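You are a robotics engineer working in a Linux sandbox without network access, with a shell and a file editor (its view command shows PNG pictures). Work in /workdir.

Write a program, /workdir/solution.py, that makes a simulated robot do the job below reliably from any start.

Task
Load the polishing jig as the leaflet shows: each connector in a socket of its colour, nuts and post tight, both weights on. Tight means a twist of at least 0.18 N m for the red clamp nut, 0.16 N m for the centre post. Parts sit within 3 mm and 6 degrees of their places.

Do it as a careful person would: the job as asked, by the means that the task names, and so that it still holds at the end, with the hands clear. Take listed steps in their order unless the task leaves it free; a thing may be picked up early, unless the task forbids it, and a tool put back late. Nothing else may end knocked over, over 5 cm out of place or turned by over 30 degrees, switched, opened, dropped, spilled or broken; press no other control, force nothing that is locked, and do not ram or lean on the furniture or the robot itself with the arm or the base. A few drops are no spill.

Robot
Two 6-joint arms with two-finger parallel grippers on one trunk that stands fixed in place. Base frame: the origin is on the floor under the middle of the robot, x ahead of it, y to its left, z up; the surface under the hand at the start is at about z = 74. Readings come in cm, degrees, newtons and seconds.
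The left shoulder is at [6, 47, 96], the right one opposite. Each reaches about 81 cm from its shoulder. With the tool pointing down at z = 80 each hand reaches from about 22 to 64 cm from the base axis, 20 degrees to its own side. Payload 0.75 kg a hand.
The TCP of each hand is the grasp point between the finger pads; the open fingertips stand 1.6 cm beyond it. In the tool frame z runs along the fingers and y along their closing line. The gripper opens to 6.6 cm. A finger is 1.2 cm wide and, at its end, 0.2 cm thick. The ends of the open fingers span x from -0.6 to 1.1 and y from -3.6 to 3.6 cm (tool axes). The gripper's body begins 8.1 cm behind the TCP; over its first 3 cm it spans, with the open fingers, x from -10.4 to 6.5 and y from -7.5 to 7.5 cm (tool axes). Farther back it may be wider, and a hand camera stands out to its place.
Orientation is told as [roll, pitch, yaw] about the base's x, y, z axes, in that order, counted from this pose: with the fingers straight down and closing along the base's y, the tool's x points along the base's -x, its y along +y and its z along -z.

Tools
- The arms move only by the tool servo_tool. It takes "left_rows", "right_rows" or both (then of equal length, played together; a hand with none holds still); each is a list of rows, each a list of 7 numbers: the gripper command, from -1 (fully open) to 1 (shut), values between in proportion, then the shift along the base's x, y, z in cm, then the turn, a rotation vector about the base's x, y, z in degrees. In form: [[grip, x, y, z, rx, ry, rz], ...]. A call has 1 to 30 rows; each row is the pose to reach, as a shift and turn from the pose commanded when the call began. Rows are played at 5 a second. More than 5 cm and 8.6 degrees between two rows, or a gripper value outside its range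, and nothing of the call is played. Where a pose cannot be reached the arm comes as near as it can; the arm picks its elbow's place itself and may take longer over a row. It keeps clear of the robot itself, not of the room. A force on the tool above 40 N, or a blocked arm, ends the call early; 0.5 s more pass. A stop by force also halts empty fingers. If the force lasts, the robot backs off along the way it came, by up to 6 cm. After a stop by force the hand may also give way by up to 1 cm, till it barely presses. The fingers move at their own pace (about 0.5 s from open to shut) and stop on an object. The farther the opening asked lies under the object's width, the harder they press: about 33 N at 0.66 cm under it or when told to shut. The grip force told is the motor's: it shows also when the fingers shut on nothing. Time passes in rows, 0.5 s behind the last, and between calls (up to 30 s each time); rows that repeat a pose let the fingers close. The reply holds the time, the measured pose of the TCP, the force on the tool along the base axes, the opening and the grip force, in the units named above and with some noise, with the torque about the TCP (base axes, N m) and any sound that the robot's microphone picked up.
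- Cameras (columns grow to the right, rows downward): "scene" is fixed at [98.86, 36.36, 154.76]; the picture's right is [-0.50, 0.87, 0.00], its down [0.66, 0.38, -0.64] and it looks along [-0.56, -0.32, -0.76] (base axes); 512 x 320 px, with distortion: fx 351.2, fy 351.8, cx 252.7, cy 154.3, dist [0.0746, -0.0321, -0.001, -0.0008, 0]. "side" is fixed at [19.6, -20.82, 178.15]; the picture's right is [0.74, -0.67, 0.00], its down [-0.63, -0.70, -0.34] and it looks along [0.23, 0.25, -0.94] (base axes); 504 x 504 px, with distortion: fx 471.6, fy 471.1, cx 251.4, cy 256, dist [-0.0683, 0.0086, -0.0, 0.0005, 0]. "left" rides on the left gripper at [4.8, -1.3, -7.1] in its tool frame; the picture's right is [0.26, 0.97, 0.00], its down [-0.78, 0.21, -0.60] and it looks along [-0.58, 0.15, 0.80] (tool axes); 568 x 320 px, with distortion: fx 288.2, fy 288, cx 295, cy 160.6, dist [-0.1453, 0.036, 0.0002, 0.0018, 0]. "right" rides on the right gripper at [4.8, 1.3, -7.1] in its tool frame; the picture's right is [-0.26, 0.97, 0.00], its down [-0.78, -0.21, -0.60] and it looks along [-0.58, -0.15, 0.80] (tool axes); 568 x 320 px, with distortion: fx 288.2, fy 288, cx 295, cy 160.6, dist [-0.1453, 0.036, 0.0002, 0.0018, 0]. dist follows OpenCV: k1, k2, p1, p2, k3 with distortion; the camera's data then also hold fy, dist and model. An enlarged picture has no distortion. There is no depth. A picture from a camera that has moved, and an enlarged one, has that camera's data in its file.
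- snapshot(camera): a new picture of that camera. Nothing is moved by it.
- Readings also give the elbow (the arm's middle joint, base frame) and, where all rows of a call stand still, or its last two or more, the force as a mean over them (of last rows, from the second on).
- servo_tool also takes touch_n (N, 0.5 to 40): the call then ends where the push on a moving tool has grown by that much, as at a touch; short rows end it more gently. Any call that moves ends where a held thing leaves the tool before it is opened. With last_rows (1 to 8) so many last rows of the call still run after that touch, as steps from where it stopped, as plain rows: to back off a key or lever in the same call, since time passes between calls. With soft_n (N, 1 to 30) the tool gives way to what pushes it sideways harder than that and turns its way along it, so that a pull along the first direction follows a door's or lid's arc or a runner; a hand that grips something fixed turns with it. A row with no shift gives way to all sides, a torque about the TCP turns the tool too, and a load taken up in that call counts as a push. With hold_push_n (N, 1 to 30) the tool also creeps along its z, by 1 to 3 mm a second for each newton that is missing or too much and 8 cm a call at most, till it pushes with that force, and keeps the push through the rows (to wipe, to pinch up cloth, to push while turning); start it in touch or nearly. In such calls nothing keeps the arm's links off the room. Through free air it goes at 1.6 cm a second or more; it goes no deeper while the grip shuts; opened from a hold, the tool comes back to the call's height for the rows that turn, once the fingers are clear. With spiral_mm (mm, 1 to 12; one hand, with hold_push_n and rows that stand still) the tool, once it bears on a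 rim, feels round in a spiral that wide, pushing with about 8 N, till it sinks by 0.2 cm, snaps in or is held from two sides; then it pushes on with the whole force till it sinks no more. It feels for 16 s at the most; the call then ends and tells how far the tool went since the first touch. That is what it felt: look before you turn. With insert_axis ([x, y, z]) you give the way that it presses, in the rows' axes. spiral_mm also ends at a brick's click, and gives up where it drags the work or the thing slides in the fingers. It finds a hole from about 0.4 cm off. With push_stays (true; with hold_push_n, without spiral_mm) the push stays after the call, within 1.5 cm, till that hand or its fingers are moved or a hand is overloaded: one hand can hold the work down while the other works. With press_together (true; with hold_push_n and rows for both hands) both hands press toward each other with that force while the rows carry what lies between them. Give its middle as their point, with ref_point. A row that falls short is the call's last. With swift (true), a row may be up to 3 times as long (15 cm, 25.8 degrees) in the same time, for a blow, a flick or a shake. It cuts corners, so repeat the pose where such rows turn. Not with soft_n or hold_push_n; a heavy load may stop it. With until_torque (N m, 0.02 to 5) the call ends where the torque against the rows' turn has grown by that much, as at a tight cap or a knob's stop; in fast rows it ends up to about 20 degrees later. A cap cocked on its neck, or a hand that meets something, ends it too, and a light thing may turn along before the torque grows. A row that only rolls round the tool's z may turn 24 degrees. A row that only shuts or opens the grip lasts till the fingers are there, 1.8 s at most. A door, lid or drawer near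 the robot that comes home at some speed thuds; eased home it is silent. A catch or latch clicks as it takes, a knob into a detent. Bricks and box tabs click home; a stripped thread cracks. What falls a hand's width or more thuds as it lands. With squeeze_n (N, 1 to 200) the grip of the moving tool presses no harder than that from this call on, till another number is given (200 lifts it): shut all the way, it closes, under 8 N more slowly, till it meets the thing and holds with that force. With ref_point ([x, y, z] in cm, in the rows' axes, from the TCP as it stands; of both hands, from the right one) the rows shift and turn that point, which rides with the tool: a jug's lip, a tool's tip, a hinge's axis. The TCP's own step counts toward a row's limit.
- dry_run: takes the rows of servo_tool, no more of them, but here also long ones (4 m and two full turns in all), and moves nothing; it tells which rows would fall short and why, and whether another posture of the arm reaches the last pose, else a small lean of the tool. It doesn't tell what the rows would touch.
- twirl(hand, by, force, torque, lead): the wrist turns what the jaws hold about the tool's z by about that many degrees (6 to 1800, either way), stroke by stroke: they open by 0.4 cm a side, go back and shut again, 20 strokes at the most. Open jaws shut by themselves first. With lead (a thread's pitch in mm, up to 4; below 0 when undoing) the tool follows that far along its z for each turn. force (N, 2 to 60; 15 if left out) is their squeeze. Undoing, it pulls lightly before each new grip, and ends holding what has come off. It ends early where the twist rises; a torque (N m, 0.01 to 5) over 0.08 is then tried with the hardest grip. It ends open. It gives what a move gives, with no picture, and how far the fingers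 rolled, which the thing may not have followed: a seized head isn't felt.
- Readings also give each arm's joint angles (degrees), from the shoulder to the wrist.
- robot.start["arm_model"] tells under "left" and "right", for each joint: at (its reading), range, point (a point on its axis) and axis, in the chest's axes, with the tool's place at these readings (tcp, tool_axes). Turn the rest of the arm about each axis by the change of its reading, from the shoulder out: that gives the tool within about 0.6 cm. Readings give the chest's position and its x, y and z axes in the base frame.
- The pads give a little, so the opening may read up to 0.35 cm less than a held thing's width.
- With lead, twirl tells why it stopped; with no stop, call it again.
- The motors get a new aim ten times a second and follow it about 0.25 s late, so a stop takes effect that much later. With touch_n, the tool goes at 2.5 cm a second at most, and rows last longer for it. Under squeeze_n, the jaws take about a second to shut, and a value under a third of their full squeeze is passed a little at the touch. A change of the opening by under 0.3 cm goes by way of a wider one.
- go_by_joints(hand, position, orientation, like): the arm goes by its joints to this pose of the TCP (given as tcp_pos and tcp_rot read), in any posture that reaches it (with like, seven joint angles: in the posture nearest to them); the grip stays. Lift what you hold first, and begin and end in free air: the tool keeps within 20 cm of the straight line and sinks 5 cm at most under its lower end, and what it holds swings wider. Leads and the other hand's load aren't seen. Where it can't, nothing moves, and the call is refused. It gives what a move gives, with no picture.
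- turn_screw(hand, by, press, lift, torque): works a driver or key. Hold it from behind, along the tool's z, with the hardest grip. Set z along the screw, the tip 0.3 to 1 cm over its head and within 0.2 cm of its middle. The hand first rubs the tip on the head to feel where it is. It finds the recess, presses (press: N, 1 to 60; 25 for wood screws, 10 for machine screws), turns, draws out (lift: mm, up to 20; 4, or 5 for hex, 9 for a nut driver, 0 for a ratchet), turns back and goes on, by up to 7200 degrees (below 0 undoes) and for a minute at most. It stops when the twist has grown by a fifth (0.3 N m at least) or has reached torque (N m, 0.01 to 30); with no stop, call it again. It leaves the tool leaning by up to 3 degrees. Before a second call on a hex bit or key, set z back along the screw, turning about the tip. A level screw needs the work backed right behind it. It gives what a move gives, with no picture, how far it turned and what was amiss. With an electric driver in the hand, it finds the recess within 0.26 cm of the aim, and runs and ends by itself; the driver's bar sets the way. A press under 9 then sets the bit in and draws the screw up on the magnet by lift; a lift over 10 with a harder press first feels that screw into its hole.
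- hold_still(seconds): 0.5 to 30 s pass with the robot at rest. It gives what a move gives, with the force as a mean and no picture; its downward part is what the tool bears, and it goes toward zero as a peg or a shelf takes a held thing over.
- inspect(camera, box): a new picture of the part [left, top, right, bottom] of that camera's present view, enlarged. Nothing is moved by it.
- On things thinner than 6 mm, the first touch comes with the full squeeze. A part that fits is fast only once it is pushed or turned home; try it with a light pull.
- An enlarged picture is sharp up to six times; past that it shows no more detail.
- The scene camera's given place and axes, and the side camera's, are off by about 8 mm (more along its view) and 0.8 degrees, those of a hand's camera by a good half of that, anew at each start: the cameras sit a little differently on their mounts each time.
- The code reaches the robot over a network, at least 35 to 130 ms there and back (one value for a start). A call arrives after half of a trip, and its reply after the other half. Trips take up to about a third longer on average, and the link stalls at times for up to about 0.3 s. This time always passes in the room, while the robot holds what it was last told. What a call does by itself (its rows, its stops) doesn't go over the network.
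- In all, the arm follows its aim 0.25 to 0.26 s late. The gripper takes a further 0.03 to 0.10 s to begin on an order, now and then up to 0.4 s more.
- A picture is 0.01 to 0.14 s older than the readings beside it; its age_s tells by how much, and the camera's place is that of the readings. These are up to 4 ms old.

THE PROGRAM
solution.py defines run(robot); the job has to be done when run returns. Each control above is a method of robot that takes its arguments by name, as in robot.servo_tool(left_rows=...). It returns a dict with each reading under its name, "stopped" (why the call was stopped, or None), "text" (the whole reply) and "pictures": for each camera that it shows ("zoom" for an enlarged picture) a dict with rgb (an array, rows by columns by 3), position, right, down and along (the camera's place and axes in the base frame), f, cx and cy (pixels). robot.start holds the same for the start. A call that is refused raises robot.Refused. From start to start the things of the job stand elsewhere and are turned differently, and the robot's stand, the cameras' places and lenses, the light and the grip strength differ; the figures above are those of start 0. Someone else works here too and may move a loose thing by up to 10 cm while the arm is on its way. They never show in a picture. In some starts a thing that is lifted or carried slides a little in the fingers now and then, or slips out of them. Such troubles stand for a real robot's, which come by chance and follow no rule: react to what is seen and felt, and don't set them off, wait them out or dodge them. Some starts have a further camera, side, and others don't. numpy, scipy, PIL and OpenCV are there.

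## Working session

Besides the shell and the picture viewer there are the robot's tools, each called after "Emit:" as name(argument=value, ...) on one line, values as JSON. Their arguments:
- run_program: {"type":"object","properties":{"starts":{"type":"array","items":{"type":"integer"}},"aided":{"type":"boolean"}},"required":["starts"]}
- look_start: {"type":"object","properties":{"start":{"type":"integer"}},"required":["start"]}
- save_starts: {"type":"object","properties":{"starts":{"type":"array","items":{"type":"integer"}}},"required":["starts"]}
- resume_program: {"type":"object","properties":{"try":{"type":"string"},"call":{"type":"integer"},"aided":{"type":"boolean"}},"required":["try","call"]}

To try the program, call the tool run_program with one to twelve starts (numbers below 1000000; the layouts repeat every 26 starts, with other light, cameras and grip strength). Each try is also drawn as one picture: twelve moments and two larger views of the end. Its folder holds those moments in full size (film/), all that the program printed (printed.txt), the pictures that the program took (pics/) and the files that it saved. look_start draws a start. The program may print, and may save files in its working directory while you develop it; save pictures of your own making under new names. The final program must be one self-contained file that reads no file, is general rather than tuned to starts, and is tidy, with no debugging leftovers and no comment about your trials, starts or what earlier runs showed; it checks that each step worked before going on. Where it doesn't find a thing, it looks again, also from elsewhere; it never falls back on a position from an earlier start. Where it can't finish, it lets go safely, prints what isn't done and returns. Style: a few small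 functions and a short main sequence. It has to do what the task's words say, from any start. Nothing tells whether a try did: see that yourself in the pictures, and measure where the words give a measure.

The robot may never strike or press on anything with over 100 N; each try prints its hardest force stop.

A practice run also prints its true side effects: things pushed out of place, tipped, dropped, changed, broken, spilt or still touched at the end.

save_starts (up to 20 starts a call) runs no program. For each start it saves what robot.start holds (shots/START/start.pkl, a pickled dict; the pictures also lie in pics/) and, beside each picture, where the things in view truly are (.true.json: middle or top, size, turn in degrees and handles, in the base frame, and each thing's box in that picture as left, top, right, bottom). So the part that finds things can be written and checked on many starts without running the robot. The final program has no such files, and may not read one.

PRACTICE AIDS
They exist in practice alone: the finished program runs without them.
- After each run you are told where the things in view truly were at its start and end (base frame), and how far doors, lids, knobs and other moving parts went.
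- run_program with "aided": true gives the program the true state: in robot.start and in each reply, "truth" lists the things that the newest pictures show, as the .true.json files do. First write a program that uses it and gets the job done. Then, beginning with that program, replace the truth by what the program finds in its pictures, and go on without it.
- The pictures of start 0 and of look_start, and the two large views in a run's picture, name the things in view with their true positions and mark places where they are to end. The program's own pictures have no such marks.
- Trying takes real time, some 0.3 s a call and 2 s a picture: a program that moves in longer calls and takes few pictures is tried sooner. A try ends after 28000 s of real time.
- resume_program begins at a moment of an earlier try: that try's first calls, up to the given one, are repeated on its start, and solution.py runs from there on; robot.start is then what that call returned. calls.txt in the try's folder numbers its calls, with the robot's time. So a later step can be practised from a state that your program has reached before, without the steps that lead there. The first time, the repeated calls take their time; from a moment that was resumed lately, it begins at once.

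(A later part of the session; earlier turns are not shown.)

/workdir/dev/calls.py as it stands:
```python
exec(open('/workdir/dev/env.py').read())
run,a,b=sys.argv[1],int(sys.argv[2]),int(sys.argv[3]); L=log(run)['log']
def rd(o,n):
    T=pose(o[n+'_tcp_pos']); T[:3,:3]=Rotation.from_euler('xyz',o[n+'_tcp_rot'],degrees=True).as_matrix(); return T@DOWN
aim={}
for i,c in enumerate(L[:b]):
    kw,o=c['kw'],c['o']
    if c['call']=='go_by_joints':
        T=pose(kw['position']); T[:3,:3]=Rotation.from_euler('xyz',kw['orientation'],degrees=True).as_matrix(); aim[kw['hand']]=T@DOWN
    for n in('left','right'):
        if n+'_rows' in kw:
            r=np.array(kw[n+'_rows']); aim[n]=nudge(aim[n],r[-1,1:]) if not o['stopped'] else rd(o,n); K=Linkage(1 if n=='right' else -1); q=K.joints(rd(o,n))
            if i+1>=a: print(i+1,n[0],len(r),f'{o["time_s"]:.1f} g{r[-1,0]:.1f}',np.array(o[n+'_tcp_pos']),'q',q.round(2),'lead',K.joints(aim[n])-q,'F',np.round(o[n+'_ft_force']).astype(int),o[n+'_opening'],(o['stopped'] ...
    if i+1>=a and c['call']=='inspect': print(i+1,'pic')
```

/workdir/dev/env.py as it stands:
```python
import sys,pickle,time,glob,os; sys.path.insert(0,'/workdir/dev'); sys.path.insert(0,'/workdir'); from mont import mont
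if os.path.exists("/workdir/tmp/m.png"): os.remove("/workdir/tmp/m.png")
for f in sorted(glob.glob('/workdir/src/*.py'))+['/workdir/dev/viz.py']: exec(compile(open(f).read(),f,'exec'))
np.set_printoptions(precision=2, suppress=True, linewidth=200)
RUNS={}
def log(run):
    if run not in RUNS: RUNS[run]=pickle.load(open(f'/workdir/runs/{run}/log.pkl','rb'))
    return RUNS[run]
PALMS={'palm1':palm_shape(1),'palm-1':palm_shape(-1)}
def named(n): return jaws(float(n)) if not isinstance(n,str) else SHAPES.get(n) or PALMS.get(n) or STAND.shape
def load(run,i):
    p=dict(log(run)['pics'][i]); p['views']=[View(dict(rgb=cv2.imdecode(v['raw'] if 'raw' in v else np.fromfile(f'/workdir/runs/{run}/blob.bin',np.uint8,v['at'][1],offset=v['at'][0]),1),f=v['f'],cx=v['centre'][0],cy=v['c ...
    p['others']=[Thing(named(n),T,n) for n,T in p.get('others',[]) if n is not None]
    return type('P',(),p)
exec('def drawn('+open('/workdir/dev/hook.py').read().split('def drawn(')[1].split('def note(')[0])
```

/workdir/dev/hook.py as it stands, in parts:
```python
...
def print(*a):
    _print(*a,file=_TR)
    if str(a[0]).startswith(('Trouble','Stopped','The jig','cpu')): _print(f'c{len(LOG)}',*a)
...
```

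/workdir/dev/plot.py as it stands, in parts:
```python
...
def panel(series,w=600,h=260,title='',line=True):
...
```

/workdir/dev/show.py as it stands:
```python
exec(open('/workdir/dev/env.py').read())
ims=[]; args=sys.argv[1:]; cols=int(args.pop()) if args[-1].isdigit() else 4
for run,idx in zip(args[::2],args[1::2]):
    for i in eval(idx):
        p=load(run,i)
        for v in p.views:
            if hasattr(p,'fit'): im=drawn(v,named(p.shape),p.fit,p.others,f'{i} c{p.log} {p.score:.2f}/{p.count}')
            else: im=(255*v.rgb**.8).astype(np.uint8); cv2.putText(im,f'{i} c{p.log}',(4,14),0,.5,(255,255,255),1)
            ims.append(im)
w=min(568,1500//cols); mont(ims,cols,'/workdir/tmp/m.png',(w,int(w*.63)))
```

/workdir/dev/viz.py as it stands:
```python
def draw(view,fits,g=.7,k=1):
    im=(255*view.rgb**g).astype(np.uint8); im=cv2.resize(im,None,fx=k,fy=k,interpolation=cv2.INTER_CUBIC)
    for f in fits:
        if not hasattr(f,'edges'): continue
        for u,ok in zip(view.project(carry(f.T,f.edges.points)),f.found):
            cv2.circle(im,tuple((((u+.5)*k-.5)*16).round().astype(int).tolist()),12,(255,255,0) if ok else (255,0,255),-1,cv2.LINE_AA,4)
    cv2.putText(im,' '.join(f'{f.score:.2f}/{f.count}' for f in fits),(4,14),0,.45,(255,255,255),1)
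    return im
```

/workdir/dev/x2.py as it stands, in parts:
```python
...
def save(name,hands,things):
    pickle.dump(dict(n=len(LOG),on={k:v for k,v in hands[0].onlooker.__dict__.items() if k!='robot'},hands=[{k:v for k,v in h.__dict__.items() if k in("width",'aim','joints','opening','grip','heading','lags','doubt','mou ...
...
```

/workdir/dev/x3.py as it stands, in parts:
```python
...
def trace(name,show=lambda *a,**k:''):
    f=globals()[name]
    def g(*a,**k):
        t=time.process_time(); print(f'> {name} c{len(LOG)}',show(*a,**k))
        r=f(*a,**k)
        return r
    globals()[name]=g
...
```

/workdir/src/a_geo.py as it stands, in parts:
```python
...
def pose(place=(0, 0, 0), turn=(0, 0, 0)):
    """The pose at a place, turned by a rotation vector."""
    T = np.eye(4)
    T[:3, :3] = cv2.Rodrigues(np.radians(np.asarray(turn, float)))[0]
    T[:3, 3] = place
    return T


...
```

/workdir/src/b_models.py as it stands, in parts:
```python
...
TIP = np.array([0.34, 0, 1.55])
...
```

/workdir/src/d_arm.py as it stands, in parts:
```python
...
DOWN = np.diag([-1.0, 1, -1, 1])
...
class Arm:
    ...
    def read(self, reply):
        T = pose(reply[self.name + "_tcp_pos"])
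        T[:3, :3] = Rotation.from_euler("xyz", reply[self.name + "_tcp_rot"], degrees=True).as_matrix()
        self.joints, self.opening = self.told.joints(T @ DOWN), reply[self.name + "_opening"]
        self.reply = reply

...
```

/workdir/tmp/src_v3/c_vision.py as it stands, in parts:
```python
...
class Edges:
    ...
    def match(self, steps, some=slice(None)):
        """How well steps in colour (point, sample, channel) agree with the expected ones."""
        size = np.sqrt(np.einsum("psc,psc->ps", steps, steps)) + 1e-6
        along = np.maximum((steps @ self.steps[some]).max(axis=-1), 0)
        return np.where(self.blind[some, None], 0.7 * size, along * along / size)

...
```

```bash
cd /workdir; cp -r src tmp/src_v4; cat > tmp/t12.py <<'E'
exec(open('/workdir/dev/env.py').read())
L=log('028_start1')['log']; 
for c in L[::-1]:
    if c['truth']:
        for t in pickle.loads(c['truth']): print(t)
        break
print(L[-1]['o']['text'])
E
python3 tmp/t12.py | cut -c1-400; ls runs/028_start1 | tr '\n' ' '; du -sh runs/028_start1
```

```text
{'name': 'blue stub connector', 'centre': [54.8, 0.1, 78.5], 'size': [1.0, 0.8, 4.6], 'yaw': -91.0, 'tilt': 0, 'foot_top_z': [76.2, 80.8]}
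{'name': 'blue stub connector', 'centre': [54.9, 3.8, 78.5], 'size': [1.0, 0.8, 4.6], 'yaw': -91.0, 'tilt': 0, 'foot_top_z': [76.2, 80.8]}
{'name': 'clamp bar', 'centre': [54.9, 2.0, 79.1], 'size': [5.6, 1.8, 0.8], 'yaw': -92.0, 'tilt': 0, 'foot_top_z': [78.7, 79.5]}
{'name': 'beige stub connector', 'centre': [50.8, 6.2, 78.5], 'size': [1.0, 0.8, 4.6], 'yaw': 29.0, 'tilt': 0, 'foot_top_z': [76.2, 80.8]}
{'name': 'beige stub connector', 'centre': [47.5, 4.4, 78.5], 'size': [1.0, 0.8, 4.6], 'yaw': 29.0, 'tilt': 0, 'foot_top_z': [76.2, 80.8]}
{'name': 'clamp bar', 'centre': [49.2, 5.3, 79.1], 'size': [5.6, 1.8, 0.8], 'yaw': 30.0, 'tilt': 0, 'foot_top_z': [78.7, 79.5]}
{'name': 'teal stub connector', 'centre': [47.4, -0.3, 78.5], 'size': [1.0, 0.8, 4.6], 'yaw': -31.0, 'tilt': 0, 'foot_top_z': [76.2, 80.8]}
{'name': 'teal stub connector', 'centre': [50.7, -2.3, 78.5], 'size': [1.0, 0.8, 4.6], 'yaw': -31.0, 'tilt': 0, 'foot_top_z': [76.2, 80.8]}
{'name': 'clamp bar', 'centre': [49.0, -1.3, 79.1], 'size': [5.6, 1.8, 0.8], 'yaw': 150.0, 'tilt': 0, 'foot_top_z': [78.7, 79.5]}
{'name': 'ring weight', 'centre': [51.0, 2.1, 86.1], 'size': [4.8, 4.8, 1.4], 'yaw': -55.0, 'tilt': 0, 'foot_top_z': [85.4, 86.8]}
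{'name': 'ring weight', 'centre': [51.0, 2.1, 84.7], 'size': [4.8, 4.8, 1.4], 'yaw': -143.0, 'tilt': 0, 'foot_top_z': [84.0, 85.4]}
{'name': 'red clamp nut', 'centre': [49.0, -1.3, 80.9], 'size': [2.6, 2.6, 2.9], 'yaw': 18.0, 'tilt': 0, 'foot_top_z': [79.5, 82.4]}
{'name': 'red clamp nut', 'centre': [49.2, 5.3, 80.9], 'size': [2.6, 2.6, 2.9], 'yaw': -110.0, 'tilt': 0, 'foot_top_z': [79.5, 82.4]}
{'name': 'red clamp nut', 'centre': [54.8, 1.9, 80.9], 'size': [2.6, 2.6, 2.9], 'yaw': -131.0, 'tilt': 0, 'foot_top_z': [79.5, 82.4]}
{'name': 'centre post', 'centre': [51.0, 2.0, 82.0], 'size': [3.0, 3.0, 11.6], 'yaw': -154.0, 'tilt': 0, 'foot_top_z': [76.2, 87.8]}
{'name': 'jig plate', 'centre': [51.0, 2.0, 77.5], 'size': [12.9, 11.2, 5.1], 'yaw': -91.0, 'tilt': 0, 'foot_top_z': [75.0, 80.1]}
time_s: 2201.6
left_tcp_pos: [33.88, 46.1, 101.75]
left_tcp_rot: [0.2, 0.4, 0.2]
left_ft_force: [-0.1, 0.6, 0.8]
left_torque: [0.01, -0.11, 0.01]
left_opening: 4.22
left_finger_force: 0.0
left_joint angles: [2.0, -14.1, 0.0, 113.4, -0.2, 81.2, 2.2]
left_elbow: [4.42, 47.1, 126.51]
right_tcp_pos: [34.15, -46.01, 101.39]
right_tcp_rot: [0.2, 1.4, 0.0]
right_ft_force: [5.5, -0.3, 1.0]
right_torque: [0.03, 0.1, 0.01]
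right_opening: 6.08
right_finger_force: 0.1
right_joint angles: [1.9, -12.9, 0.0, 112.9, 0.2, 81.5, 1.8]
right_elbow: [5.1, -47.01, 126.57]
chest position: [-0.0, -0.01, 95.99]
chest axes: [[1.0, 0.0, 0.0], [0.0, 1.0, 0.0], [0.0, 0.0, 1.0]]
blob.bin calls.txt film film.png log.pkl pics printed.txt solution.py state_s1.pkl state_s10.pkl state_s11.pkl state_s12.pkl state_s13.pkl state_s14.pkl state_s15.pkl state_s2.pkl state_s3.pkl state_s4.pkl state_s5.pkl state_s6.pkl state_s7.pkl state_s8.pkl state_s9.pkl state_survey.pkl trace.txt 187M	runs/028_start1
```

View /workdir/runs/028_start1/film.png

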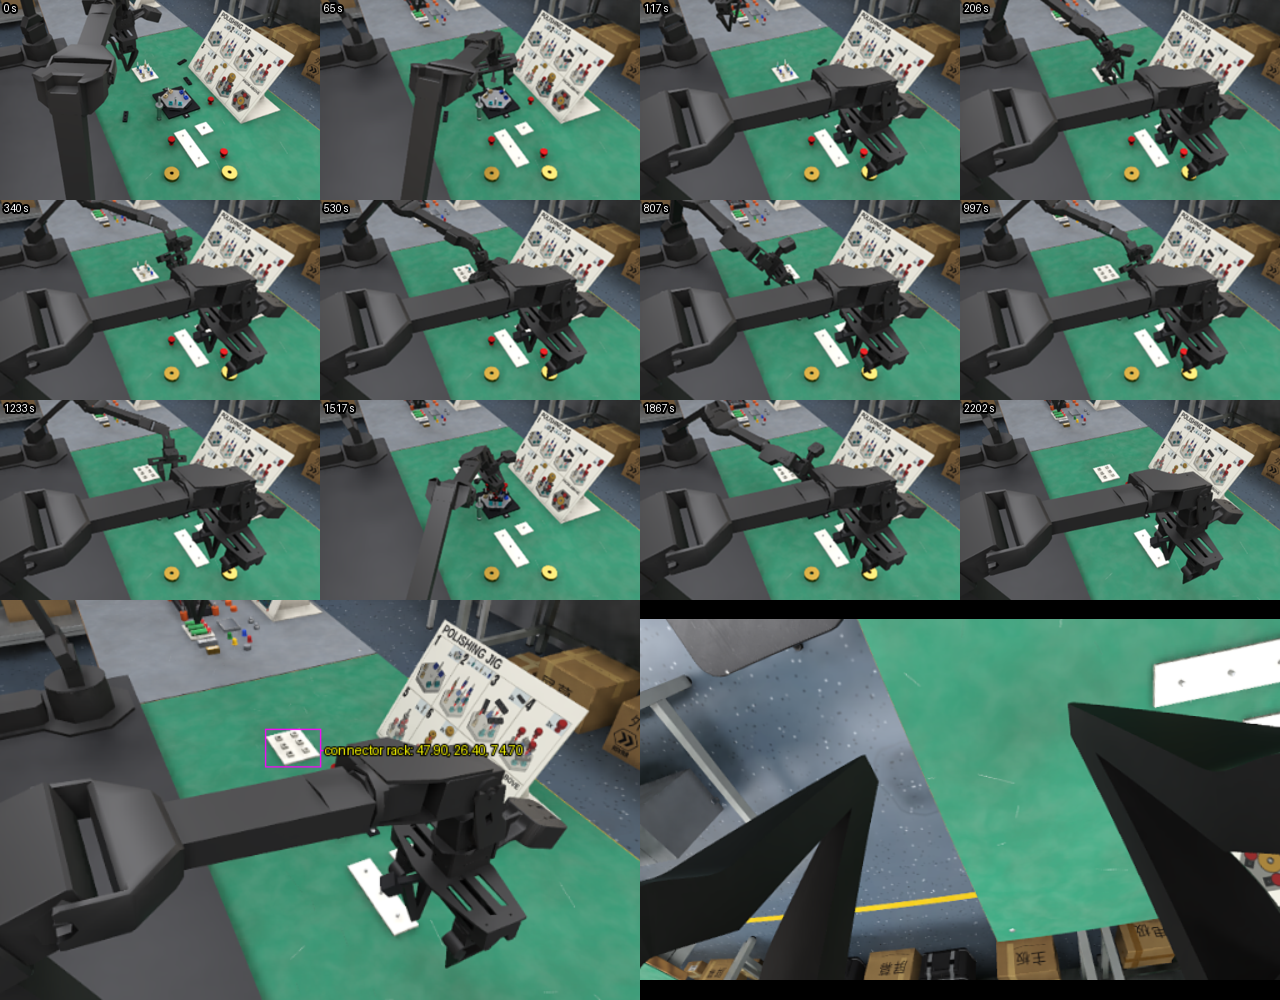

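```bash
cd /workdir; cat > dev/tw.py <<'E'
import sys,re,glob,pickle
for d in sorted(glob.glob(f'/workdir/runs/{sys.argv[1]}_*'),key=lambda d:int(d.split('start')[1])):
    print(d.split('/')[-1]); cur=None; out=[]
    def flush():
        if cur: 
            st=[s for s in cur['s'] if s]; free=[s[-1] for s in st[:-3]] or [0]
            print(f"   {cur['n'][:18]:18} {cur['a']} n={len(st)} small={sum(len(s)>1 for s in st)} free {min(free):.2f}..{max(free):.2f} last",' | '.join(' '.join(f'{x:.2f}' for x in s[-5:]) for s in st[-3:]),'g',*cur['g'])
    name=''
    for l in open(d+'/trace.txt'):
        if l.startswith('=='): name=l[7:].strip()
        if '< widest_arc' in l: flush(); cur=dict(n=name,a=re.sub(r'np.int64|[() \']','',l.split(' ',5)[-1].strip()),s=[],g=[])
        if cur and l.startswith('> stroke'): cur['s'].append([])
        if cur and l.startswith('  orbit') and cur['s'] and name==cur['n']: cur['s'][-1].append(float(l.split('[')[1].split(']')[0].split()[2]))
        if cur and '< gauge' in l and name==cur['n']: cur['g'].append(l.split()[-1])
    flush()
    L=pickle.load(open(d+'/log.pkl','rb'))['log']
    odd=[(i+1,l[:90]) for i,c in enumerate(L) for l in c['o']['text'].split('\n') if c['call']!='inspect' and not re.match(r'(time_s|left_|right_|chest)',l) and l.strip()]
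    if len(sys.argv)>2: print('   ',odd[:8],len(odd))
E
python3 dev/tw.py 028 1 | cut -c1-330
```

```text
028_start0
   nut at the blue co left,40,0,-90 n=21 small=2 free 0.02..0.11 last 0.06 0.00 0.04 0.05 0.06 | 0.08 0.09 0.11 0.25 0.37 | 0.42 g 0.52 0.39 0.27 0.14 0.03 0.03
   nut at the beige c left,25,30,-105 n=15 small=2 free 0.03..0.10 last 0.01 0.01 0.06 0.06 0.03 | 0.14 0.19 0.31 0.40 | 0.41 g 0.53 0.36 0.27 0.15 0.02 0.03
   nut at the teal co right,40,105,-15 n=16 small=2 free 0.02..0.13 last 0.01 0.05 0.04 0.08 0.09 | 0.10 0.09 0.23 0.27 0.40 | 0.38 g 0.51 0.37 0.25 0.1 0.03 0.03
   centre post c1140  left,35,15,-105 n=13 small=0 free 0.04..0.10 last 0.05 | 0.56 | 0.34 g 0.64 0.45 0.27 0.14 0.15
    [(3, "left joints allow a turn about the tool's z of: [170.0, -170.0]"), (4, "left joints allow a turn about the tool's z of: [200.0, -150.0]"), (9, "left joints allow a turn about the tool's z of: [170.0, -170.0]"), (11, "left joints allow a turn about the tool's z of: [230.0, -110.0]"), (13, "left joints allow a turn about
028_start1
   nut at the blue co left,40,0,-90 n=21 small=3 free 0.02..0.11 last 0.07 0.02 0.05 0.05 0.05 | 0.10 0.13 0.14 0.24 0.37 | 0.44 g 0.52 0.38 0.23 0.13 -0.0 -0.01
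   nut at the beige c left,25,30,-105 n=15 small=4 free 0.00..0.10 last 0.01 0.02 0.04 0.12 0.11 | 0.23 0.30 0.39 | 0.26 0.34 g 0.51 0.36 0.24 0.12 -0.01 -0.12
   nut at the teal co right,20,90,0 n=21 small=4 free 0.01..0.07 last 0.04 0.04 0.02 0.04 0.06 | 0.08 0.11 0.19 0.30 0.49 | 0.33 0.35 g 0.5 0.39 0.26 0.12 0.02 -0.05
   centre post c1101  left,40,15,-105 n=13 small=0 free 0.05..0.12 last 0.07 | 0.55 | 0.37 g 0.58 0.42 0.26 0.2 0.11
    [(3, "left joints allow a turn about the tool's z of: [170.0, -170.0]"), (4, "left joints allow a turn about the tool's z of: [200.0, -150.0]"), (9, "left joints allow a turn about the tool's z of: [170.0, -170.0]"), (11, "left joints allow a turn about the tool's z of: [230.0, -110.0]"), (13, "left joints allow a turn about
028_start2
   nut at the blue co left,40,15,-105 n=16 small=1 free 0.09..0.16 last 0.08 | 0.11 0.05 0.14 0.22 0.38 | 0.40 g 0.54 0.4 0.27 0.13 0.04 0.04
   nut at the beige c left,5,60,-75 n=25 small=11 free 0.00..0.34 last 0.22 0.30 0.21 0.21 0.32 | 0.25 0.30 0.42 | 0.19 0.21 0.34 g 0.54 0.4 0.28 0.17 0.04 0.02 0.03 0.03 -0.02
   nut at the beige c left,5,60,-75 n=6 small=6 free 0.19..0.29 last 0.30 0.17 0.23 0.31 0.17 | 0.30 0.39 | 0.22 0.36 g 0.05 0.06 0.03
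   nut at the teal co left,35,30,-105 n=15 small=2 free 0.09..0.14 last 0.05 0.01 0.09 0.16 0.22 | 0.37 | 0.29 0.37 g 0.51 0.36 0.24 0.15 0.01 0.02
   centre post c1285  left,30,30,-105 n=14 small=0 free 0.04..0.21 last 0.24 | 0.40 | 0.41 g 0.62 0.43 0.3 0.15 0.14
    [(3, "left joints allow a turn about the tool's z of: [170.0, -170.0]"), (4, "left joints allow a turn about the tool's z of: [200.0, -150.0]"), (9, "left joints allow a turn about the tool's z of: [170.0, -170.0]"), (11, "left joints allow a turn about the tool's z of: [240.0, -100.0]"), (13, "left joints allow a turn about
028_start3
   nut at the blue co left,45,345,285 n=33 small=3 free 0.05..0.39 last 0.14 0.33 0.31 0.30 | 0.23 0.35 | 0.36 g 0.56 0.41 0.28 0.19 0.06 0.06
    [(3, "left joints allow a turn about the tool's z of: [170.0, -170.0]"), (4, "left joints allow a turn about the tool's z of: [200.0, -150.0]"), (9, "left joints allow a turn about the tool's z of: [170.0, -170.0]"), (11, "left joints allow a turn about the tool's z of: [230.0, -110.0]"), (13, "left joints allow a turn about
028_start5
   nut at the blue co left,40,0,-90 n=21 small=3 free 0.04..0.12 last 0.04 -0.02 0.04 0.07 0.13 | 0.14 0.08 0.18 0.30 0.40 | 0.35 g 0.5 0.37 0.24 0.12 -0.03 0.06
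   nut at the beige c left,25,15,-120 n=15 small=4 free 0.06..0.11 last 0.03 0.07 0.08 0.12 0.14 | 0.24 0.31 0.31 0.18 0.36 | 0.27 0.40 g 0.48 0.33 0.23 0.13 -0.02 -0.01
   nut at the teal co right,30,105,-15 n=16 small=2 free 0.01..0.10 last 0.02 0.01 0.02 0.00 0.05 | 0.08 0.15 0.21 0.33 0.37 | 0.37 g 0.52 0.39 0.22 0.11 -0.0 -0.0
   centre post c1337  left,35,15,-105 n=13 small=0 free 0.06..0.12 last 0.07 | 0.33 | 0.39 g 0.7 0.5 0.3 0.15 0.19
    [(3, "left joints allow a turn about the tool's z of: [170.0, -170.0]"), (4, "left joints allow a turn about the tool's z of: [200.0, -150.0]"), (9, "left joints allow a turn about the tool's z of: [170.0, -170.0]"), (11, "left joints allow a turn about the tool's z of: [230.0, -110.0]"), (13, "left joints allow a turn about
028_start7
   nut at the blue co left,40,0,-90 n=22 small=4 free 0.01..0.10 last 0.08 0.15 0.18 0.34 | 0.20 0.40 | 0.35 g 0.51 0.36 0.24 0.12 0.01 0.03
   nut at the beige c left,20,30,-105 n=15 small=2 free 0.04..0.11 last 0.06 0.03 0.00 0.06 0.18 | 0.25 0.37 | 0.36 g 0.52 0.38 0.23 0.16 -0.04 0.06
   nut at the teal co right,40,105,-15 n=16 small=2 free 0.05..0.14 last 0.03 0.08 0.07 0.08 0.10 | 0.07 0.05 0.20 0.24 0.43 | 0.43 g 0.52 0.38 0.25 0.11 0.03 0.04
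   centre post c1205  left,35,15,-105 n=13 small=1 free 0.04..0.10 last 0.08 | 0.44 | 0.23 0.46 g 0.61 0.46 0.29 0.11 0.17
    [(3, "left joints allow a turn about the tool's z of: [170.0, -170.0]"), (4, "left joints allow a turn about the tool's z of: [200.0, -150.0]"), (9, "left joints allow a turn about the tool's z of: [170.0, -170.0]"), (11, "left joints allow a turn about the tool's z of: [230.0, -110.0]"), (13, "left joints allow a turn about
028_start9
   nut at the blue co right,40,105,-30 n=15 small=4 free 0.05..0.09 last 0.06 0.08 0.06 0.15 0.23 | 0.19 0.26 0.29 0.21 0.37 | 0.32 0.40 g 0.49 0.34 0.22 0.13 0.06 -0.01
   nut at the beige c right,30,105,-30 n=17 small=5 free 0.03..0.19 last 0.16 0.27 0.31 0.19 0.32 | 0.17 0.29 0.26 0.14 0.40 | 0.19 0.27 0.16 0.27 0.35 g 0.54 0.37 0.26 0.15 0.02 0.01
   nut at the teal co right,5,60,-75 n=16 small=3 free 0.04..0.14 last 0.30 0.20 0.29 0.33 0.23 | 0.24 0.19 0.21 0.22 0.41 | 0.20 0.18 0.25 0.13 0.38 g 0.53 0.37 0.29 0.2 0.07 0.06
   centre post c1167  right,25,120,-15 n=12 small=1 free 0.03..0.08 last 0.06 | 0.09 0.22 0.31 0.35 | 0.38 g 0.54 0.35 0.2 0.06 0.0
    [(3, "left joints allow a turn about the tool's z of: [170.0, -170.0]"), (4, "left joints allow a turn about the tool's z of: [200.0, -150.0]"), (8, "left joints allow a turn about the tool's z of: [250.0, -90.0]"), (10, "left joints allow a turn about the tool's z of: [150.0, -200.0]"), (11, "left joints allow a turn about 
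028_start11
   nut at the blue co right,40,105,-30 n=15 small=2 free 0.08..0.17 last 0.08 0.09 0.11 0.14 0.18 | 0.24 0.30 0.45 | 0.48 g 0.48 0.37 0.25 0.15 0.0 -0.03
   nut at the beige c right,35,105,-30 n=15 small=2 free 0.07..0.15 last 0.07 0.08 0.10 0.17 0.33 | 0.41 | 0.39 g 0.5 0.36 0.24 0.12 0.01 -0.02
    [(3, "left joints allow a turn about the tool's z of: [170.0, -170.0]"), (4, "left joints allow a turn about the tool's z of: [200.0, -150.0]"), (9, "left joints allow a turn about the tool's z of: [170.0, -170.0]"), (11, "left joints allow a turn about the tool's z of: [230.0, -110.0]"), (13, "left joints allow a turn about
028_start14
   nut at the blue co left,40,0,-90 n=21 small=1 free 0.07..0.13 last 0.07 | 0.06 0.05 0.10 0.24 0.36 | 0.41 g 0.54 0.43 0.31 0.17 0.05 0.05
   nut at the beige c left,30,30,-105 n=15 small=2 free 0.04..0.13 last 0.05 0.03 0.08 0.06 0.12 | 0.21 0.24 0.38 | 0.50 g 0.51 0.35 0.25 0.16 0.03 0.01
   nut at the teal co right,35,105,-15 n=16 small=1 free 0.07..0.12 last 0.12 | 0.06 0.04 0.13 0.26 0.36 | 0.40 g 0.55 0.39 0.25 0.13 0.01 0.0
   centre post c1016  left,40,15,-105 n=13 small=0 free 0.06..0.15 last 0.10 | 0.41 | 0.42 g 0.55 0.38 0.21 0.07 0.03
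    [(3, "left joints allow a turn about the tool's z of: [170.0, -170.0]"), (4, "left joints allow a turn about the tool's z of: [200.0, -150.0]"), (9, "left joints allow a turn about the tool's z of: [170.0, -170.0]"), (11, "left joints allow a turn about the tool's z of: [240.0, -100.0]"), (13, "left joints allow a turn about
028_start17
    [(3, "left joints allow a turn about the tool's z of: [170.0, -170.0]"), (4, "left joints allow a turn about the tool's z of: [200.0, -150.0]"), (9, "left joints allow a turn about the tool's z of: [170.0, -170.0]"), (11, "left joints allow a turn about the tool's z of: [230.0, -110.0]"), (13, "left joints allow a turn about
028_start23
   nut at the blue co left,45,0,-75 n=25 small=0 free 0.03..0.11 last 0.06 | 0.38 | 0.40 g 0.53 0.41 0.31 0.19 0.04 0.01
   nut at the beige c left,40,30,-105 n=15 small=8 free 0.05..0.31 last 0.06 0.05 0.05 0.12 0.12 | 0.29 0.39 | 0.44 g 0.47 0.33 -0.08 -0.38 -0.32 -0.04
   nut at the teal co right,40,90,0 n=21 small=3 free 0.05..0.13 last 0.04 0.04 0.07 0.08 0.07 | 0.07 0.10 0.12 0.29 0.47 | 0.32 0.34 g 0.49 0.38 0.26 0.15 -0.0 0.04
    [(3, "left joints allow a turn about the tool's z of: [170.0, -170.0]"), (4, "left joints allow a turn about the tool's z of: [200.0, -150.0]"), (9, "left joints allow a turn about the tool's z of: [170.0, -170.0]"), (11, "left joints allow a turn about the tool's z of: [230.0, -110.0]"), (13, "left joints allow a turn about
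028_start25
   nut at the blue co left,40,0,-90 n=22 small=2 free 0.07..0.15 last 0.02 0.05 0.13 0.29 0.32 | 0.44 | 0.49 g 0.52 0.4 0.29 0.16 0.04 -0.01
   nut at the beige c left,25,30,-105 n=15 small=2 free 0.06..0.13 last -0.01 0.06 0.08 0.08 0.13 | 0.29 0.35 | 0.39 g 0.51 0.36 0.25 0.14 0.02 -0.03
   nut at the teal co right,35,105,-15 n=17 small=3 free 0.06..0.14 last 0.07 0.15 0.17 0.26 0.23 | 0.40 | 0.37 g 0.54 0.36 0.21 0.08 -0.0 0.06
   centre post c1525  left,40,15,-105 n=13 small=0 free 0.06..0.16 last 0.14 | 0.33 | 0.50 g 0.6 0.44 0.27 0.13 0.13
    [(3, "left joints allow a turn about the tool's z of: [170.0, -170.0]"), (4, "left joints allow a turn about the tool's z of: [200.0, -150.0]"), (9, "left joints allow a turn about the tool's z of: [170.0, -170.0]"), (11, "left joints allow a turn about the tool's z of: [230.0, -110.0]"), (13, "left joints allow a turn about
```

```bash
cd /workdir; cat > tmp/t13.py <<'E'
exec(open('/workdir/dev/env.py').read())
import re; from plot import panel,save
def rd(o,n):
    T=pose(o[n+'_tcp_pos']); T[:3,:3]=Rotation.from_euler('xyz',o[n+'_tcp_rot'],degrees=True).as_matrix(); return T@DOWN
ps=[]
for run in sys.argv[1:]:
    L=log(run)['log']; groups=[]; 
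    print(run,set(l[:100] for c in L for l in c['o']['text'].split('\n') if c['call']!='inspect' and not re.match(r'(time_s|left_|right_|chest|left joints|right joints)',l) and l.strip()))
    on=False
    for l in open(f'runs/{run}/trace.txt'):
        if '< widest_arc' in l: groups.append((l.split("'")[1],[])); on=True
        if l.startswith(('==','> recover')): on=False
        if on and l.startswith('  orbit'): groups[-1][1].append(int(l.split()[1][1:])-1)
    for n,cs in groups[:4]:
        a=[];b=[]
        for c in cs:
            o=L[c]['o']; T=rd(o,n); r=-T[:3,:3]@(TIP-(0,0,.8))/100; tq=np.array(o[n+'_torque']); F=np.array(o[n+'_ft_force'])
            a.append(tq[2]); b.append(tq[2]+np.cross(r,F)[2])
        ps.append(panel([a,b],450,200,run+' '+n))
save(ps,4)
E
python3 tmp/t13.py 028_start0 028_start2 028_start9 028_start25 028_start5
```

```text
028_start0 set()
028_start2 set()
028_start9 set()
028_start25 set()
028_start5 set()
```

View /workdir/tmp/p.png

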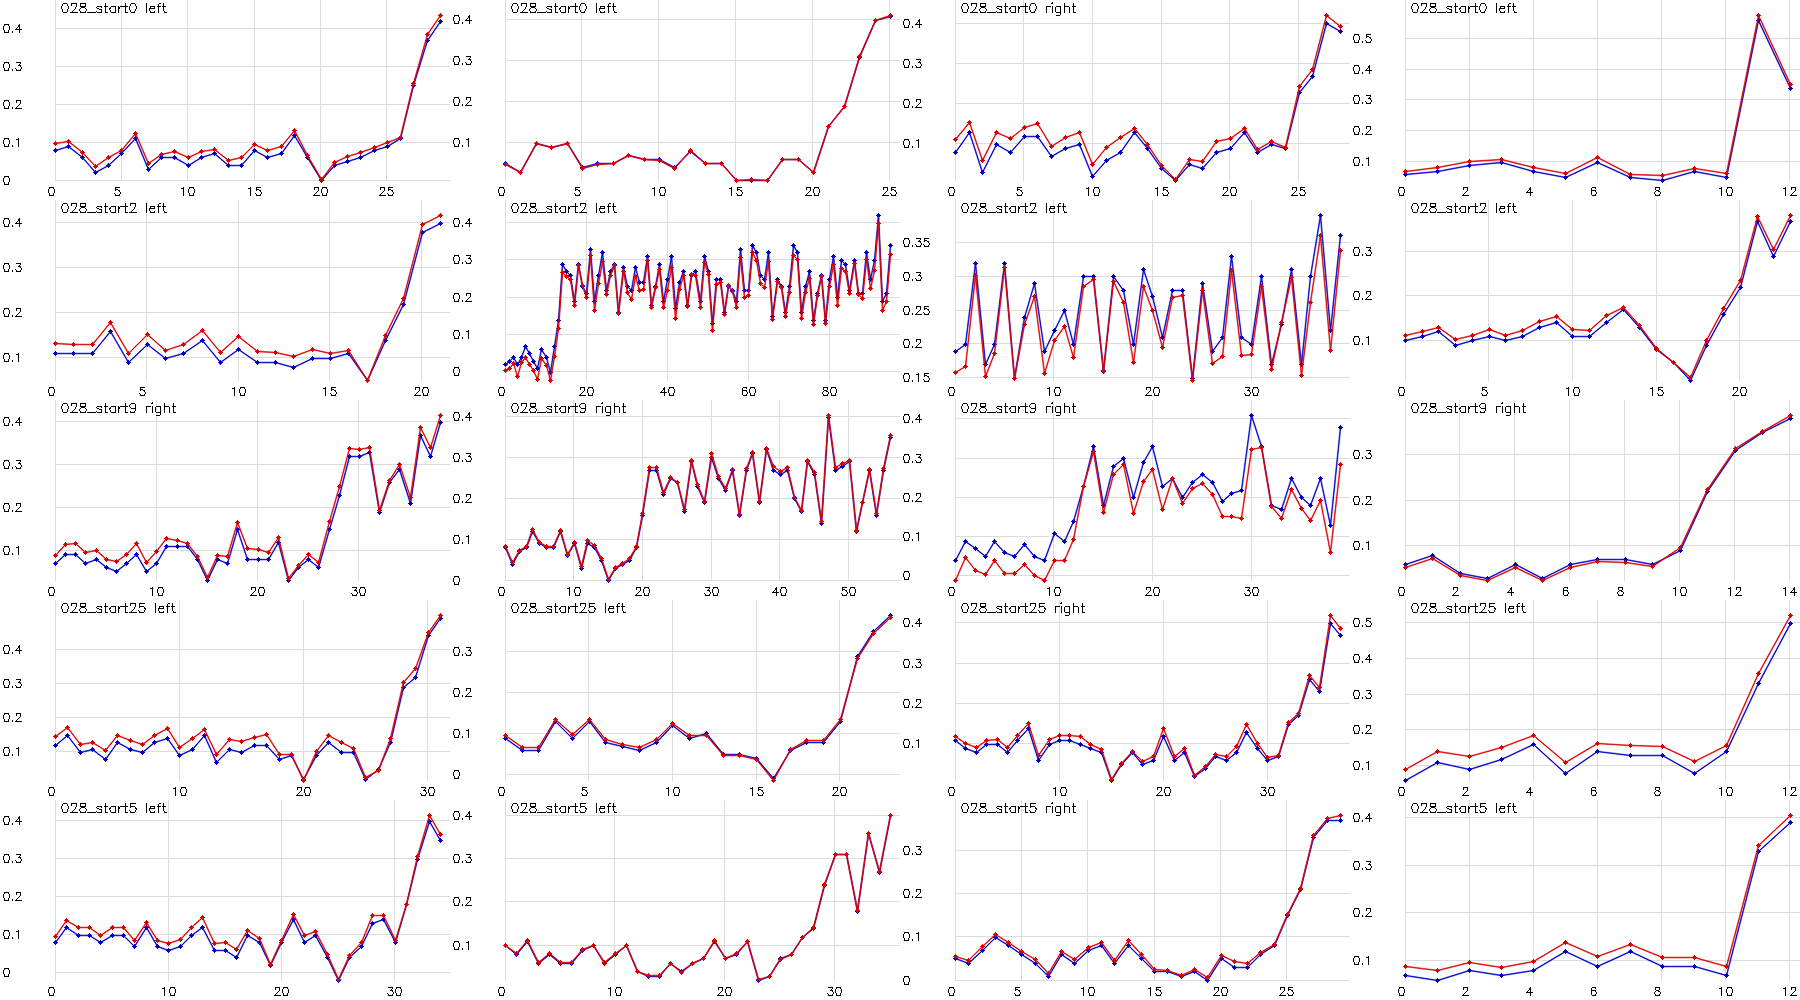

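```bash
cd /workdir; awk '/== the nut at the blue/,0' runs/028_start3/trace.txt | grep -v '^> stroke' | awk '/orbit/{printf "%s/%s ",$4,$0~/\[ /?$8:$7; next}{print}' | cut -c1-420 | head -90
```

```text
== the nut at the blue connectors c491 tNone
  < clearing_leg c491 None
  < next_leg c491 cpu 82
> pick c491 left nut az240 sl45 [42.69  5.68 73.98] tilt 0
    #204 c494 nut* 0.86/238 [ 0.1  -0.03 -0.09 -0.05 -0.08  0.01]
    #205 c496 nut* 0.80/290 [-0.01  0.03  0.05 -0.02  0.04  0.  ]
    #206 c506 nut* 0.90/270 [-0.04  0.01  0.11  0.01  0.   -0.16]
> insert c506 the nut at the blue connectors az1
    #207 c508 jig* 0.90/395 [ 0.07 -0.05  0.01 -0.04 -0.02 -0.02]
    #208 c510 jig* 0.82/22 [-0.06  0.02 -0.03 -0.01  0.01  0.04]
    #209 c512 jig* 0.87/731 [-0.07 -0.01  0.05  0.05  0.05  0.03]
    #210 c512 nut** 0.86/440 [-0.01  0.01 -0.   -0.   -0.02 -0.1 ]
  < peck c516 [ 0.02  0.03 -0.09  0.18 -0.08 -0.27]
    #211 c518 jig* 0.85/700 [-0.01 -0.01 -0.02  0.06  0.03 -0.02]
    #212 c518 nut** 0.87/437 [-0.05  0.    0.01 -0.03  0.23  0.1 ]
  < miss_of c518 [0.05 0.52]
-59/0.09]     #213 c521 jig* 0.83/702 [ 0.    0.02 -0.02  0.01 -0.    0.01]
    #214 c521 nut** 0.88/482 [ 0.   -0.01 -0.01 -0.38 -0.01 -0.04]
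  < miss_of c521 [0.04 0.52]
    #215 c524 jig* 0.00/0 [0. 0. 0. 0. 0. 0.]
    #216 c525 jig* 0.86/704 [ 0.    0.01 -0.01  0.   -0.01  0.  ]
    #217 c526 nut** 0.81/534 [-0.02  0.02 -0.02 -0.25 -0.34  0.  ]
  < gauge c526 0.5
  < stands c526 True
  < widest_arc c526 ('left', np.int64(45), np.int64(345), np.int64(285))
> screw c526 
    #218 c530 jig* 0.90/641 [-0.06  0.02 -0.02  0.04  0.06  0.02]
    #219 c532 jig* 0.00/0 [0. 0. 0. 0. 0. 0.]
    #220 c534 jig* 0.97/37 [-0.    0.01  0.06  0.   -0.01  0.04]
    #221 c535 jig* 0.85/676 [ 0.06 -0.02  0.02  0.01 -0.01 -0.03]
    #222 c536 nut** 0.86/438 [-0.02  0.03  0.06  0.11  0.08 -0.  ]
  < gauge c536 0.56
-75/0.1 -75/0.12] -75/0.12] -75/0.08] -75/0.09] -75/0.14] -75/0.11] -75/0.1     #223 c569 jig* 0.89/37 [ 0.01  0.07  0.06  0.04 -0.02  0.04]
    #224 c570 jig* 0.86/679 [-0.02  0.03  0.01 -0.01 -0.01 -0.24]
    #225 c571 nut** 0.86/444 [-0.02  0.05 -0.02  0.17  0.15 -0.  ]
  < gauge c571 0.41
-75/0.13] -75/0.05] -75/0.1 -75/0.09] -74/0.1 -75/0.09] -75/0.09]     #226 c600 jig* 0.87/38 [-0.01  0.06  0.07  0.01 -0.03  0.11]
    #227 c601 jig* 0.83/693 [-0.04  0.01  0.   -0.01 -0.01  0.19]
    #228 c602 nut** 0.84/444 [-0.02  0.07 -0.02  0.14  0.12 -0.  ]
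  < gauge c602 0.28
-75/0.09] -75/0.1 -75/0.07] -75/0.07] -75/0.07] -75/0.13] -75/0.07] -75/0.08]     #229 c636 jig* 0.90/48 [ 0.03  0.08  0.09  0.09 -0.05  0.1 ]
    #230 c637 jig* 0.84/677 [ 0.05 -0.01 -0.   -0.01 -0.   -0.23]
    #231 c638 nut** 0.68/440 [0.02 0.05 0.04 0.19 0.19 0.  ]
  < gauge c638 0.19
-75/0.09] -75/0.11] -74/0.1 -75/0.09] -75/0.1 -75/0.09] -30/0.13] -45/0.22] -60/0.39]     #232 c669 jig* 0.91/47 [ 0.02  0.03  0.08  0.1  -0.02 -0.43]
    #233 c670 jig* 0.85/688 [-0.03 -0.01 -0.01  0.01 -0.01 -0.73]
    #234 c671 nut** 0.87/441 [-0.02 -0.02 -0.02  0.09 -0.49 -0.  ]
  < gauge c671 0.06
-30/0.14] -45/0.33] -60/0.31] -75/0.3 -30/0.23] -45/0.35] -30/0.36]     #235 c689 jig* 0.00/0 [0. 0. 0. 0. 0. 0.]
    #236 c690 jig* 0.87/700 [ 0.    0.01 -0.01 -0.01 -0.   -0.  ]
    #237 c691 nut** 0.85/527 [-0.02 -0.02  0.03  0.13 -0.25 -0.  ]
  < gauge c691 0.06
  < stands c691 True
CHECKPOINT s10 691
== the nut at the beige connectors c691 tNone
  < clearing_leg c691 None
  < next_leg c691 cpu 91
> pick c692 right nut az300 sl45 [58.19 -8.72 73.98] tilt 0
    #238 c696 nut* 0.89/291 [-0.01  0.05  0.    0.02 -0.01 -0.  ]
    #239 c698 nut* 0.86/287 [-0.01 -0.01  0.    0.08 -0.06 -0.  ]
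    #240 c708 nut* 0.86/266 [-0.02 -0.02  0.06 -0.24  0.15 -0.06]
> insert c708 the nut at the beige connectors az67
    #241 c710 jig* 0.88/534 [-0.09  0.03  0.03  0.04 -0.   -0.97]
    #242 c712 jig* 0.85/216 [-0.05 -0.06 -0.26 -0.15  0.19  0.04]
    #243 c714 jig* 0.88/569 [ 0.14  0.09  0.19  0.19 -0.1   0.87]
    #244 c714 nut** 0.81/305 [ 0.02  0.03 -0.01 -0.03 -0.1   0.07]
  < peck c720 [ 0.04  0.1   0.15  0.25 -0.28  0.07]
    #245 c722 jig* 0.87/623 [-0.03 -0.06  0.03  0.02 -0.03  0.62]
    #246 c722 nut** 0.78/292 [-0.01 -0.   -0.   -0.15  0.24 -0.01]
  < miss_of c722 [0.11 0.75]
    #247 c726 jig* 0.88/694 [ 0.04 -0.04  0.04  0.03 -0.04  0.32]
    #248 c726 nut** 0.86/274 [-0.15  0.03 -0.11  3.    4.31  0.05]
  < peck c733 [-0.03  0.07  0.17  0.13  0.16 -0.14]
    #249 c735 jig* 0.89/645 [-0.04 -0.    0.   -0.03  0.01  0.66]
    #250 c735 nut** 0.77/355 [ 0.01 -0.04  0.01 -0.22 -0.55  0.  ]
  < miss_of c735 [0.03 0.76]
    #251 c739 jig* 0.89/702 [ 0.03 -0.04  0.02 -0.01  0.   -0.61]
    #252 c739 nut** 0.79/324 [-0.11 -0.1  -0.07  1.62  2.19 -0.26]
  < peck c752 [ 0.77  0.38  0.13 -0.1  -0.27 -6.12]
    #253 c754 jig* 0.87/703 [-0.   -0.04  0.02  0.01 -0.01 -0.01]
    #254 c754 nut** 0.71/373 [-0.02 -0.28  0.09 -6.32  0.12  0.19]
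  < miss_of c754 [0.77 0.83]
    #255 c758 jig* 0.87/684 [-0.    0.02 -0.   -0.01  0.02 -0.01]
    #256 c758 nut** 0.63/368 [-0.13 -0.41  0.1  -3.74  0.24 -0.51]
  < peck c768 [ 0.61  0.29 -0.28 -0.88  1.38 -5.36]
    #257 c770 jig* 0.88/622 [-0.04  0.03 -0.01 -0.01 -0.01  0.34]
    #258 c770 nut** 0.83/250 [ 0.18  0.33 -0.05  1.66 -1.37  0.47]
  < miss_of c770 [1.01 0.29]
    #259 c774 jig* 0.89/685 [ 0.03  0.04  0.03  0.03 -0.01 -0.41]
    #260 c774 nut** 0.84/214 [-0.05 -0.35  0.05 -9.49  1.36 -0.17]
```

```bash
cd /workdir; python3 dev/show.py 028_start3 '[240,242,243,244,246,248,250,252,254]' 4; python3 dev/calls.py 028_start3 708 756 | cut -c1-200
```

```text
708 pic
709 r 4 1145.2 g1.0 [49.57 -4.82 85.52] q [ 35.32  39.73  81.29  53.46  35.12 -82.4 ] lead [ 0.21 -2.76  0.21 -0.27  0.12  0.35] F [ 5  4 -2] 2.44 
710 pic
711 r 16 1149.6 g1.0 [53.99  5.15 83.4 ] q [ 41.16  64.21  36.97  32.65  45.45 -52.81] lead [ 0.19 -0.76 -0.29 -0.09 -0.    0.27] F [-8 -6  1] 2.44 
712 pic
713 pic
714 pic
715 r 2 1151.4 g1.0 [54.    5.14 83.32] q [ 41.14  64.66  36.09  32.27  46.17 -52.41] lead [ 0.17 -3.12  1.4   0.92 -1.41 -0.9 ] F [ 1  1 -2] 2.44 
716 r 3 1152.7 g1.0 [54.02  5.3  83.44] q [ 41.16  64.52  36.46  33.09  45.46 -53.24] lead [-0.01 -1.46  0.81  0.06 -0.56  0.02] F [-2 -1  2] 2.44 
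717 r 1 1153.7 g1.0 [53.89  5.08 82.78] q [ 41.18  64.45  37.6   32.95  44.91 -53.13] lead [-0.01 -1.52  0.08  0.15 -0.28 -0.08] F [ 5  4 -1] 2.44 
718 r 1 1154.5 g1.0 [53.85  5.13 82.6 ] q [ 41.21  64.5   37.95  33.38  44.44 -53.56] lead [-0.04 -0.18 -0.26 -0.28  0.18  0.35] F [5 3 6] 2.44 
719 r 1 1155.3 g1.0 [53.86  5.13 82.6 ] q [ 41.2   64.44  38.11  33.54  44.27 -53.79] lead [-0.03  0.   -0.43 -0.44  0.35  0.58] F [4 2 8] 2.44 
720 r 1 1156.2 g1.0 [53.86  5.14 82.6 ] q [ 41.19  64.52  37.95  33.56  44.4  -53.86] lead [-0.02  0.04 -0.26 -0.46  0.22  0.64] F [-5 -4  8] 2.44 
721 pic
722 pic
723 r 5 1158.3 g1.0 [54.04  4.94 88.76] q [ 38.55  68.34  19.94  37.41  61.73 -64.25] lead [-0.18  0.82 -7.96 -0.57  3.28  1.96] F [-3 -1 -1] 2.48 
724 r 3 1159.5 g1.0 [54.14  4.86 88.95] q [ 38.5   70.38  15.26  36.24  64.14 -62.2 ] lead [-0.08 -1.78  1.41  0.43 -0.91 -0.54] F [-4 -3  0] 2.48 
725 pic
726 pic
727 r 12 1163.0 g1.0 [53.79  5.18 82.78] q [ 42.58  63.73  37.93  26.04  43.9  -50.02] lead [ 0.07  0.11 -0.97 -0.31  0.6   0.15] F [7 7 1] 2.44 
728 r 1 1163.9 g1.0 [53.8   5.21 82.76] q [ 42.63  63.92  37.54  25.77  44.12 -49.59] lead [ 0.02 -0.31 -0.58 -0.03  0.38 -0.28] F [-4 -2  0] 2.44 
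729 r 1 1164.7 g1.0 [53.81  5.22 82.75] q [ 42.61  64.03  37.34  25.81  44.25 -49.69] lead [ 0.04 -0.3  -0.38 -0.07  0.25 -0.18] F [-5 -5  1] 2.44 
730 r 1 1165.5 g1.0 [53.81  5.21 82.74] q [ 42.61  63.87  37.74  25.93  43.9  -49.83] lead [ 0.04 -0.02 -0.77 -0.19  0.6  -0.04] F [6 5 5] 2.44 
731 r 1 1166.3 g1.0 [53.82  5.21 82.74] q [ 42.58  63.98  37.51  25.99  44.1  -49.86] lead [ 0.07 -0.01 -0.55 -0.26  0.41 -0.01] F [5 4 6] 2.44 
732 r 1 1167.2 g1.0 [53.82  5.21 82.73] q [ 42.55  63.86  37.86  26.34  43.78 -50.18] lead [ 0.1   0.24 -0.9  -0.6   0.72  0.31] F [4 2 8] 2.44 
733 r 1 1168.0 g1.0 [53.82  5.22 82.75] q [ 42.54  64.23  36.93  26.    44.63 -49.97] lead [ 0.12 -0.02  0.03 -0.27 -0.13  0.1 ] F [-7 -7  6] 2.44 
734 pic
735 pic
736 r 6 1170.7 g1.0 [54.57  5.74 88.  ] q [ 40.55  70.8   15.16  29.38  60.16 -57.45] lead [-0.87 -1.64 -3.18  2.23  3.87 -4.19] F [-2 -2 -1] 2.48  right hand out of reach, approached as far as the ar
737 r 3 1171.9 g1.0 [55.19  5.63 88.08] q [ 40.94  68.11  20.31  27.07  55.9  -53.2 ] lead [-0.52  0.22 -8.33  1.66  5.85 -2.97] F [ 7  7 -2] 2.48 
738 pic
739 pic
740 r 10 1175.2 g1.0 [54.35  5.59 82.87] q [ 43.8   64.83  35.23  19.21  43.21 -42.31] lead [-0.56 -2.85 -0.47  3.33  2.32 -6.02] F [7 6 0] 2.48 
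741 r 3 1176.4 g1.0 [54.41  5.6  82.84] q [ 43.93  64.92  35.05  18.34  43.11 -40.88] lead [-0.81 -1.69 -0.25  3.93  2.05 -6.81] F [-6 -5  3] 2.48 
742 r 1 1177.2 g1.0 [54.41  5.6  82.84] q [ 43.94  64.88  35.14  18.32  43.03 -40.95] lead [-0.87 -1.56 -0.52  3.8   2.25 -6.48] F [2 2 3] 2.48 
743 r 1 1178.0 g1.0 [54.42  5.58 82.85] q [ 43.93  64.89  35.08  18.23  43.12 -40.49] lead [-0.94 -1.6  -0.37  3.94  2.13 -6.98] F [-6 -6  3] 2.48 
744 r 1 1178.9 g1.0 [54.46  5.49 82.89] q [ 43.87  64.87  34.96  18.04  43.42 -40.41] lead [-0.93 -1.58 -0.31  3.95  1.91 -6.87] F [ -9 -10   0] 2.48 
745 r 1 1179.7 g1.0 [54.58  5.41 82.92] q [ 43.76  64.96  34.73  18.01  43.56 -40.37] lead [-0.8  -1.68 -0.2   3.49  1.92 -6.47] F [-7 -6  0] 2.48 
746 r 3 1180.9 g1.0 [54.66  5.33 82.86] q [ 43.99  65.09  34.35  16.19  43.8  -38.71] lead [-0.42 -1.72 -0.05  3.56  1.7  -6.6 ] F [-4 -5  3] 2.48 
747 r 1 1181.7 g1.0 [54.67  5.44 82.84] q [ 44.14  65.08  34.52  15.87  43.23 -38.28] lead [-0.57 -0.12 -0.23  3.88  2.27 -7.03] F [-6 -7  9] 2.48 
748 r 1 1182.5 g1.0 [54.69  5.57 82.81] q [ 44.17  65.58  33.6   15.92  43.61 -38.2 ] lead [-0.6  -0.5   0.7   3.83  1.89 -7.11] F [-8 -9  9] 2.44 
749 r 1 1183.4 g1.0 [54.68  5.6  82.8 ] q [ 44.15  65.64  33.54  16.14  43.61 -38.35] lead [-0.58 -0.44  0.76  3.62  1.89 -6.96] F [-7 -7 10] 2.44 
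750 r 1 1184.2 g1.0 [54.68  5.65 82.81] q [ 44.15  65.74  33.35  16.28  43.64 -38.5 ] lead [-0.58 -0.42  0.94  3.47  1.86 -6.81] F [-5 -4 11] 2.44 
751 r 1 1185.0 g1.0 [54.69  5.69 82.8 ] q [ 44.16  65.83  33.23  16.36  43.58 -38.52] lead [-0.59 -0.39  1.06  3.39  1.92 -6.79] F [-6 -6 11] 2.44 
752 r 1 1185.8 g1.0 [54.7   5.74 82.77] q [ 44.18  66.19  32.52  16.23  44.02 -38.44] lead [-0.61 -0.63  1.77  3.52  1.48 -6.87] F [-8 -7 10] 2.44 
753 pic
754 pic
755 r 5 1188.5 g1.0 [55.45  5.6  87.13] q [ 41.57  66.74  24.56  24.6   51.91 -53.13] lead [ -0.79   2.42 -12.58   1.26   8.47  -2.05] F [ 9  8 -2] 2.44 
756 r 4 1190.0 g1.0 [56.24  5.09 86.51] q [ 41.57  66.64  25.66  21.62  49.94 -47.44] lead [-0.52 -0.2  -3.25  2.43  3.42 -4.77] F [-3 -3  0] 2.44 
```

View /workdir/tmp/m.png

```text
The path /workdir/tmp/m.png does not exist. Please provide a valid path.
```

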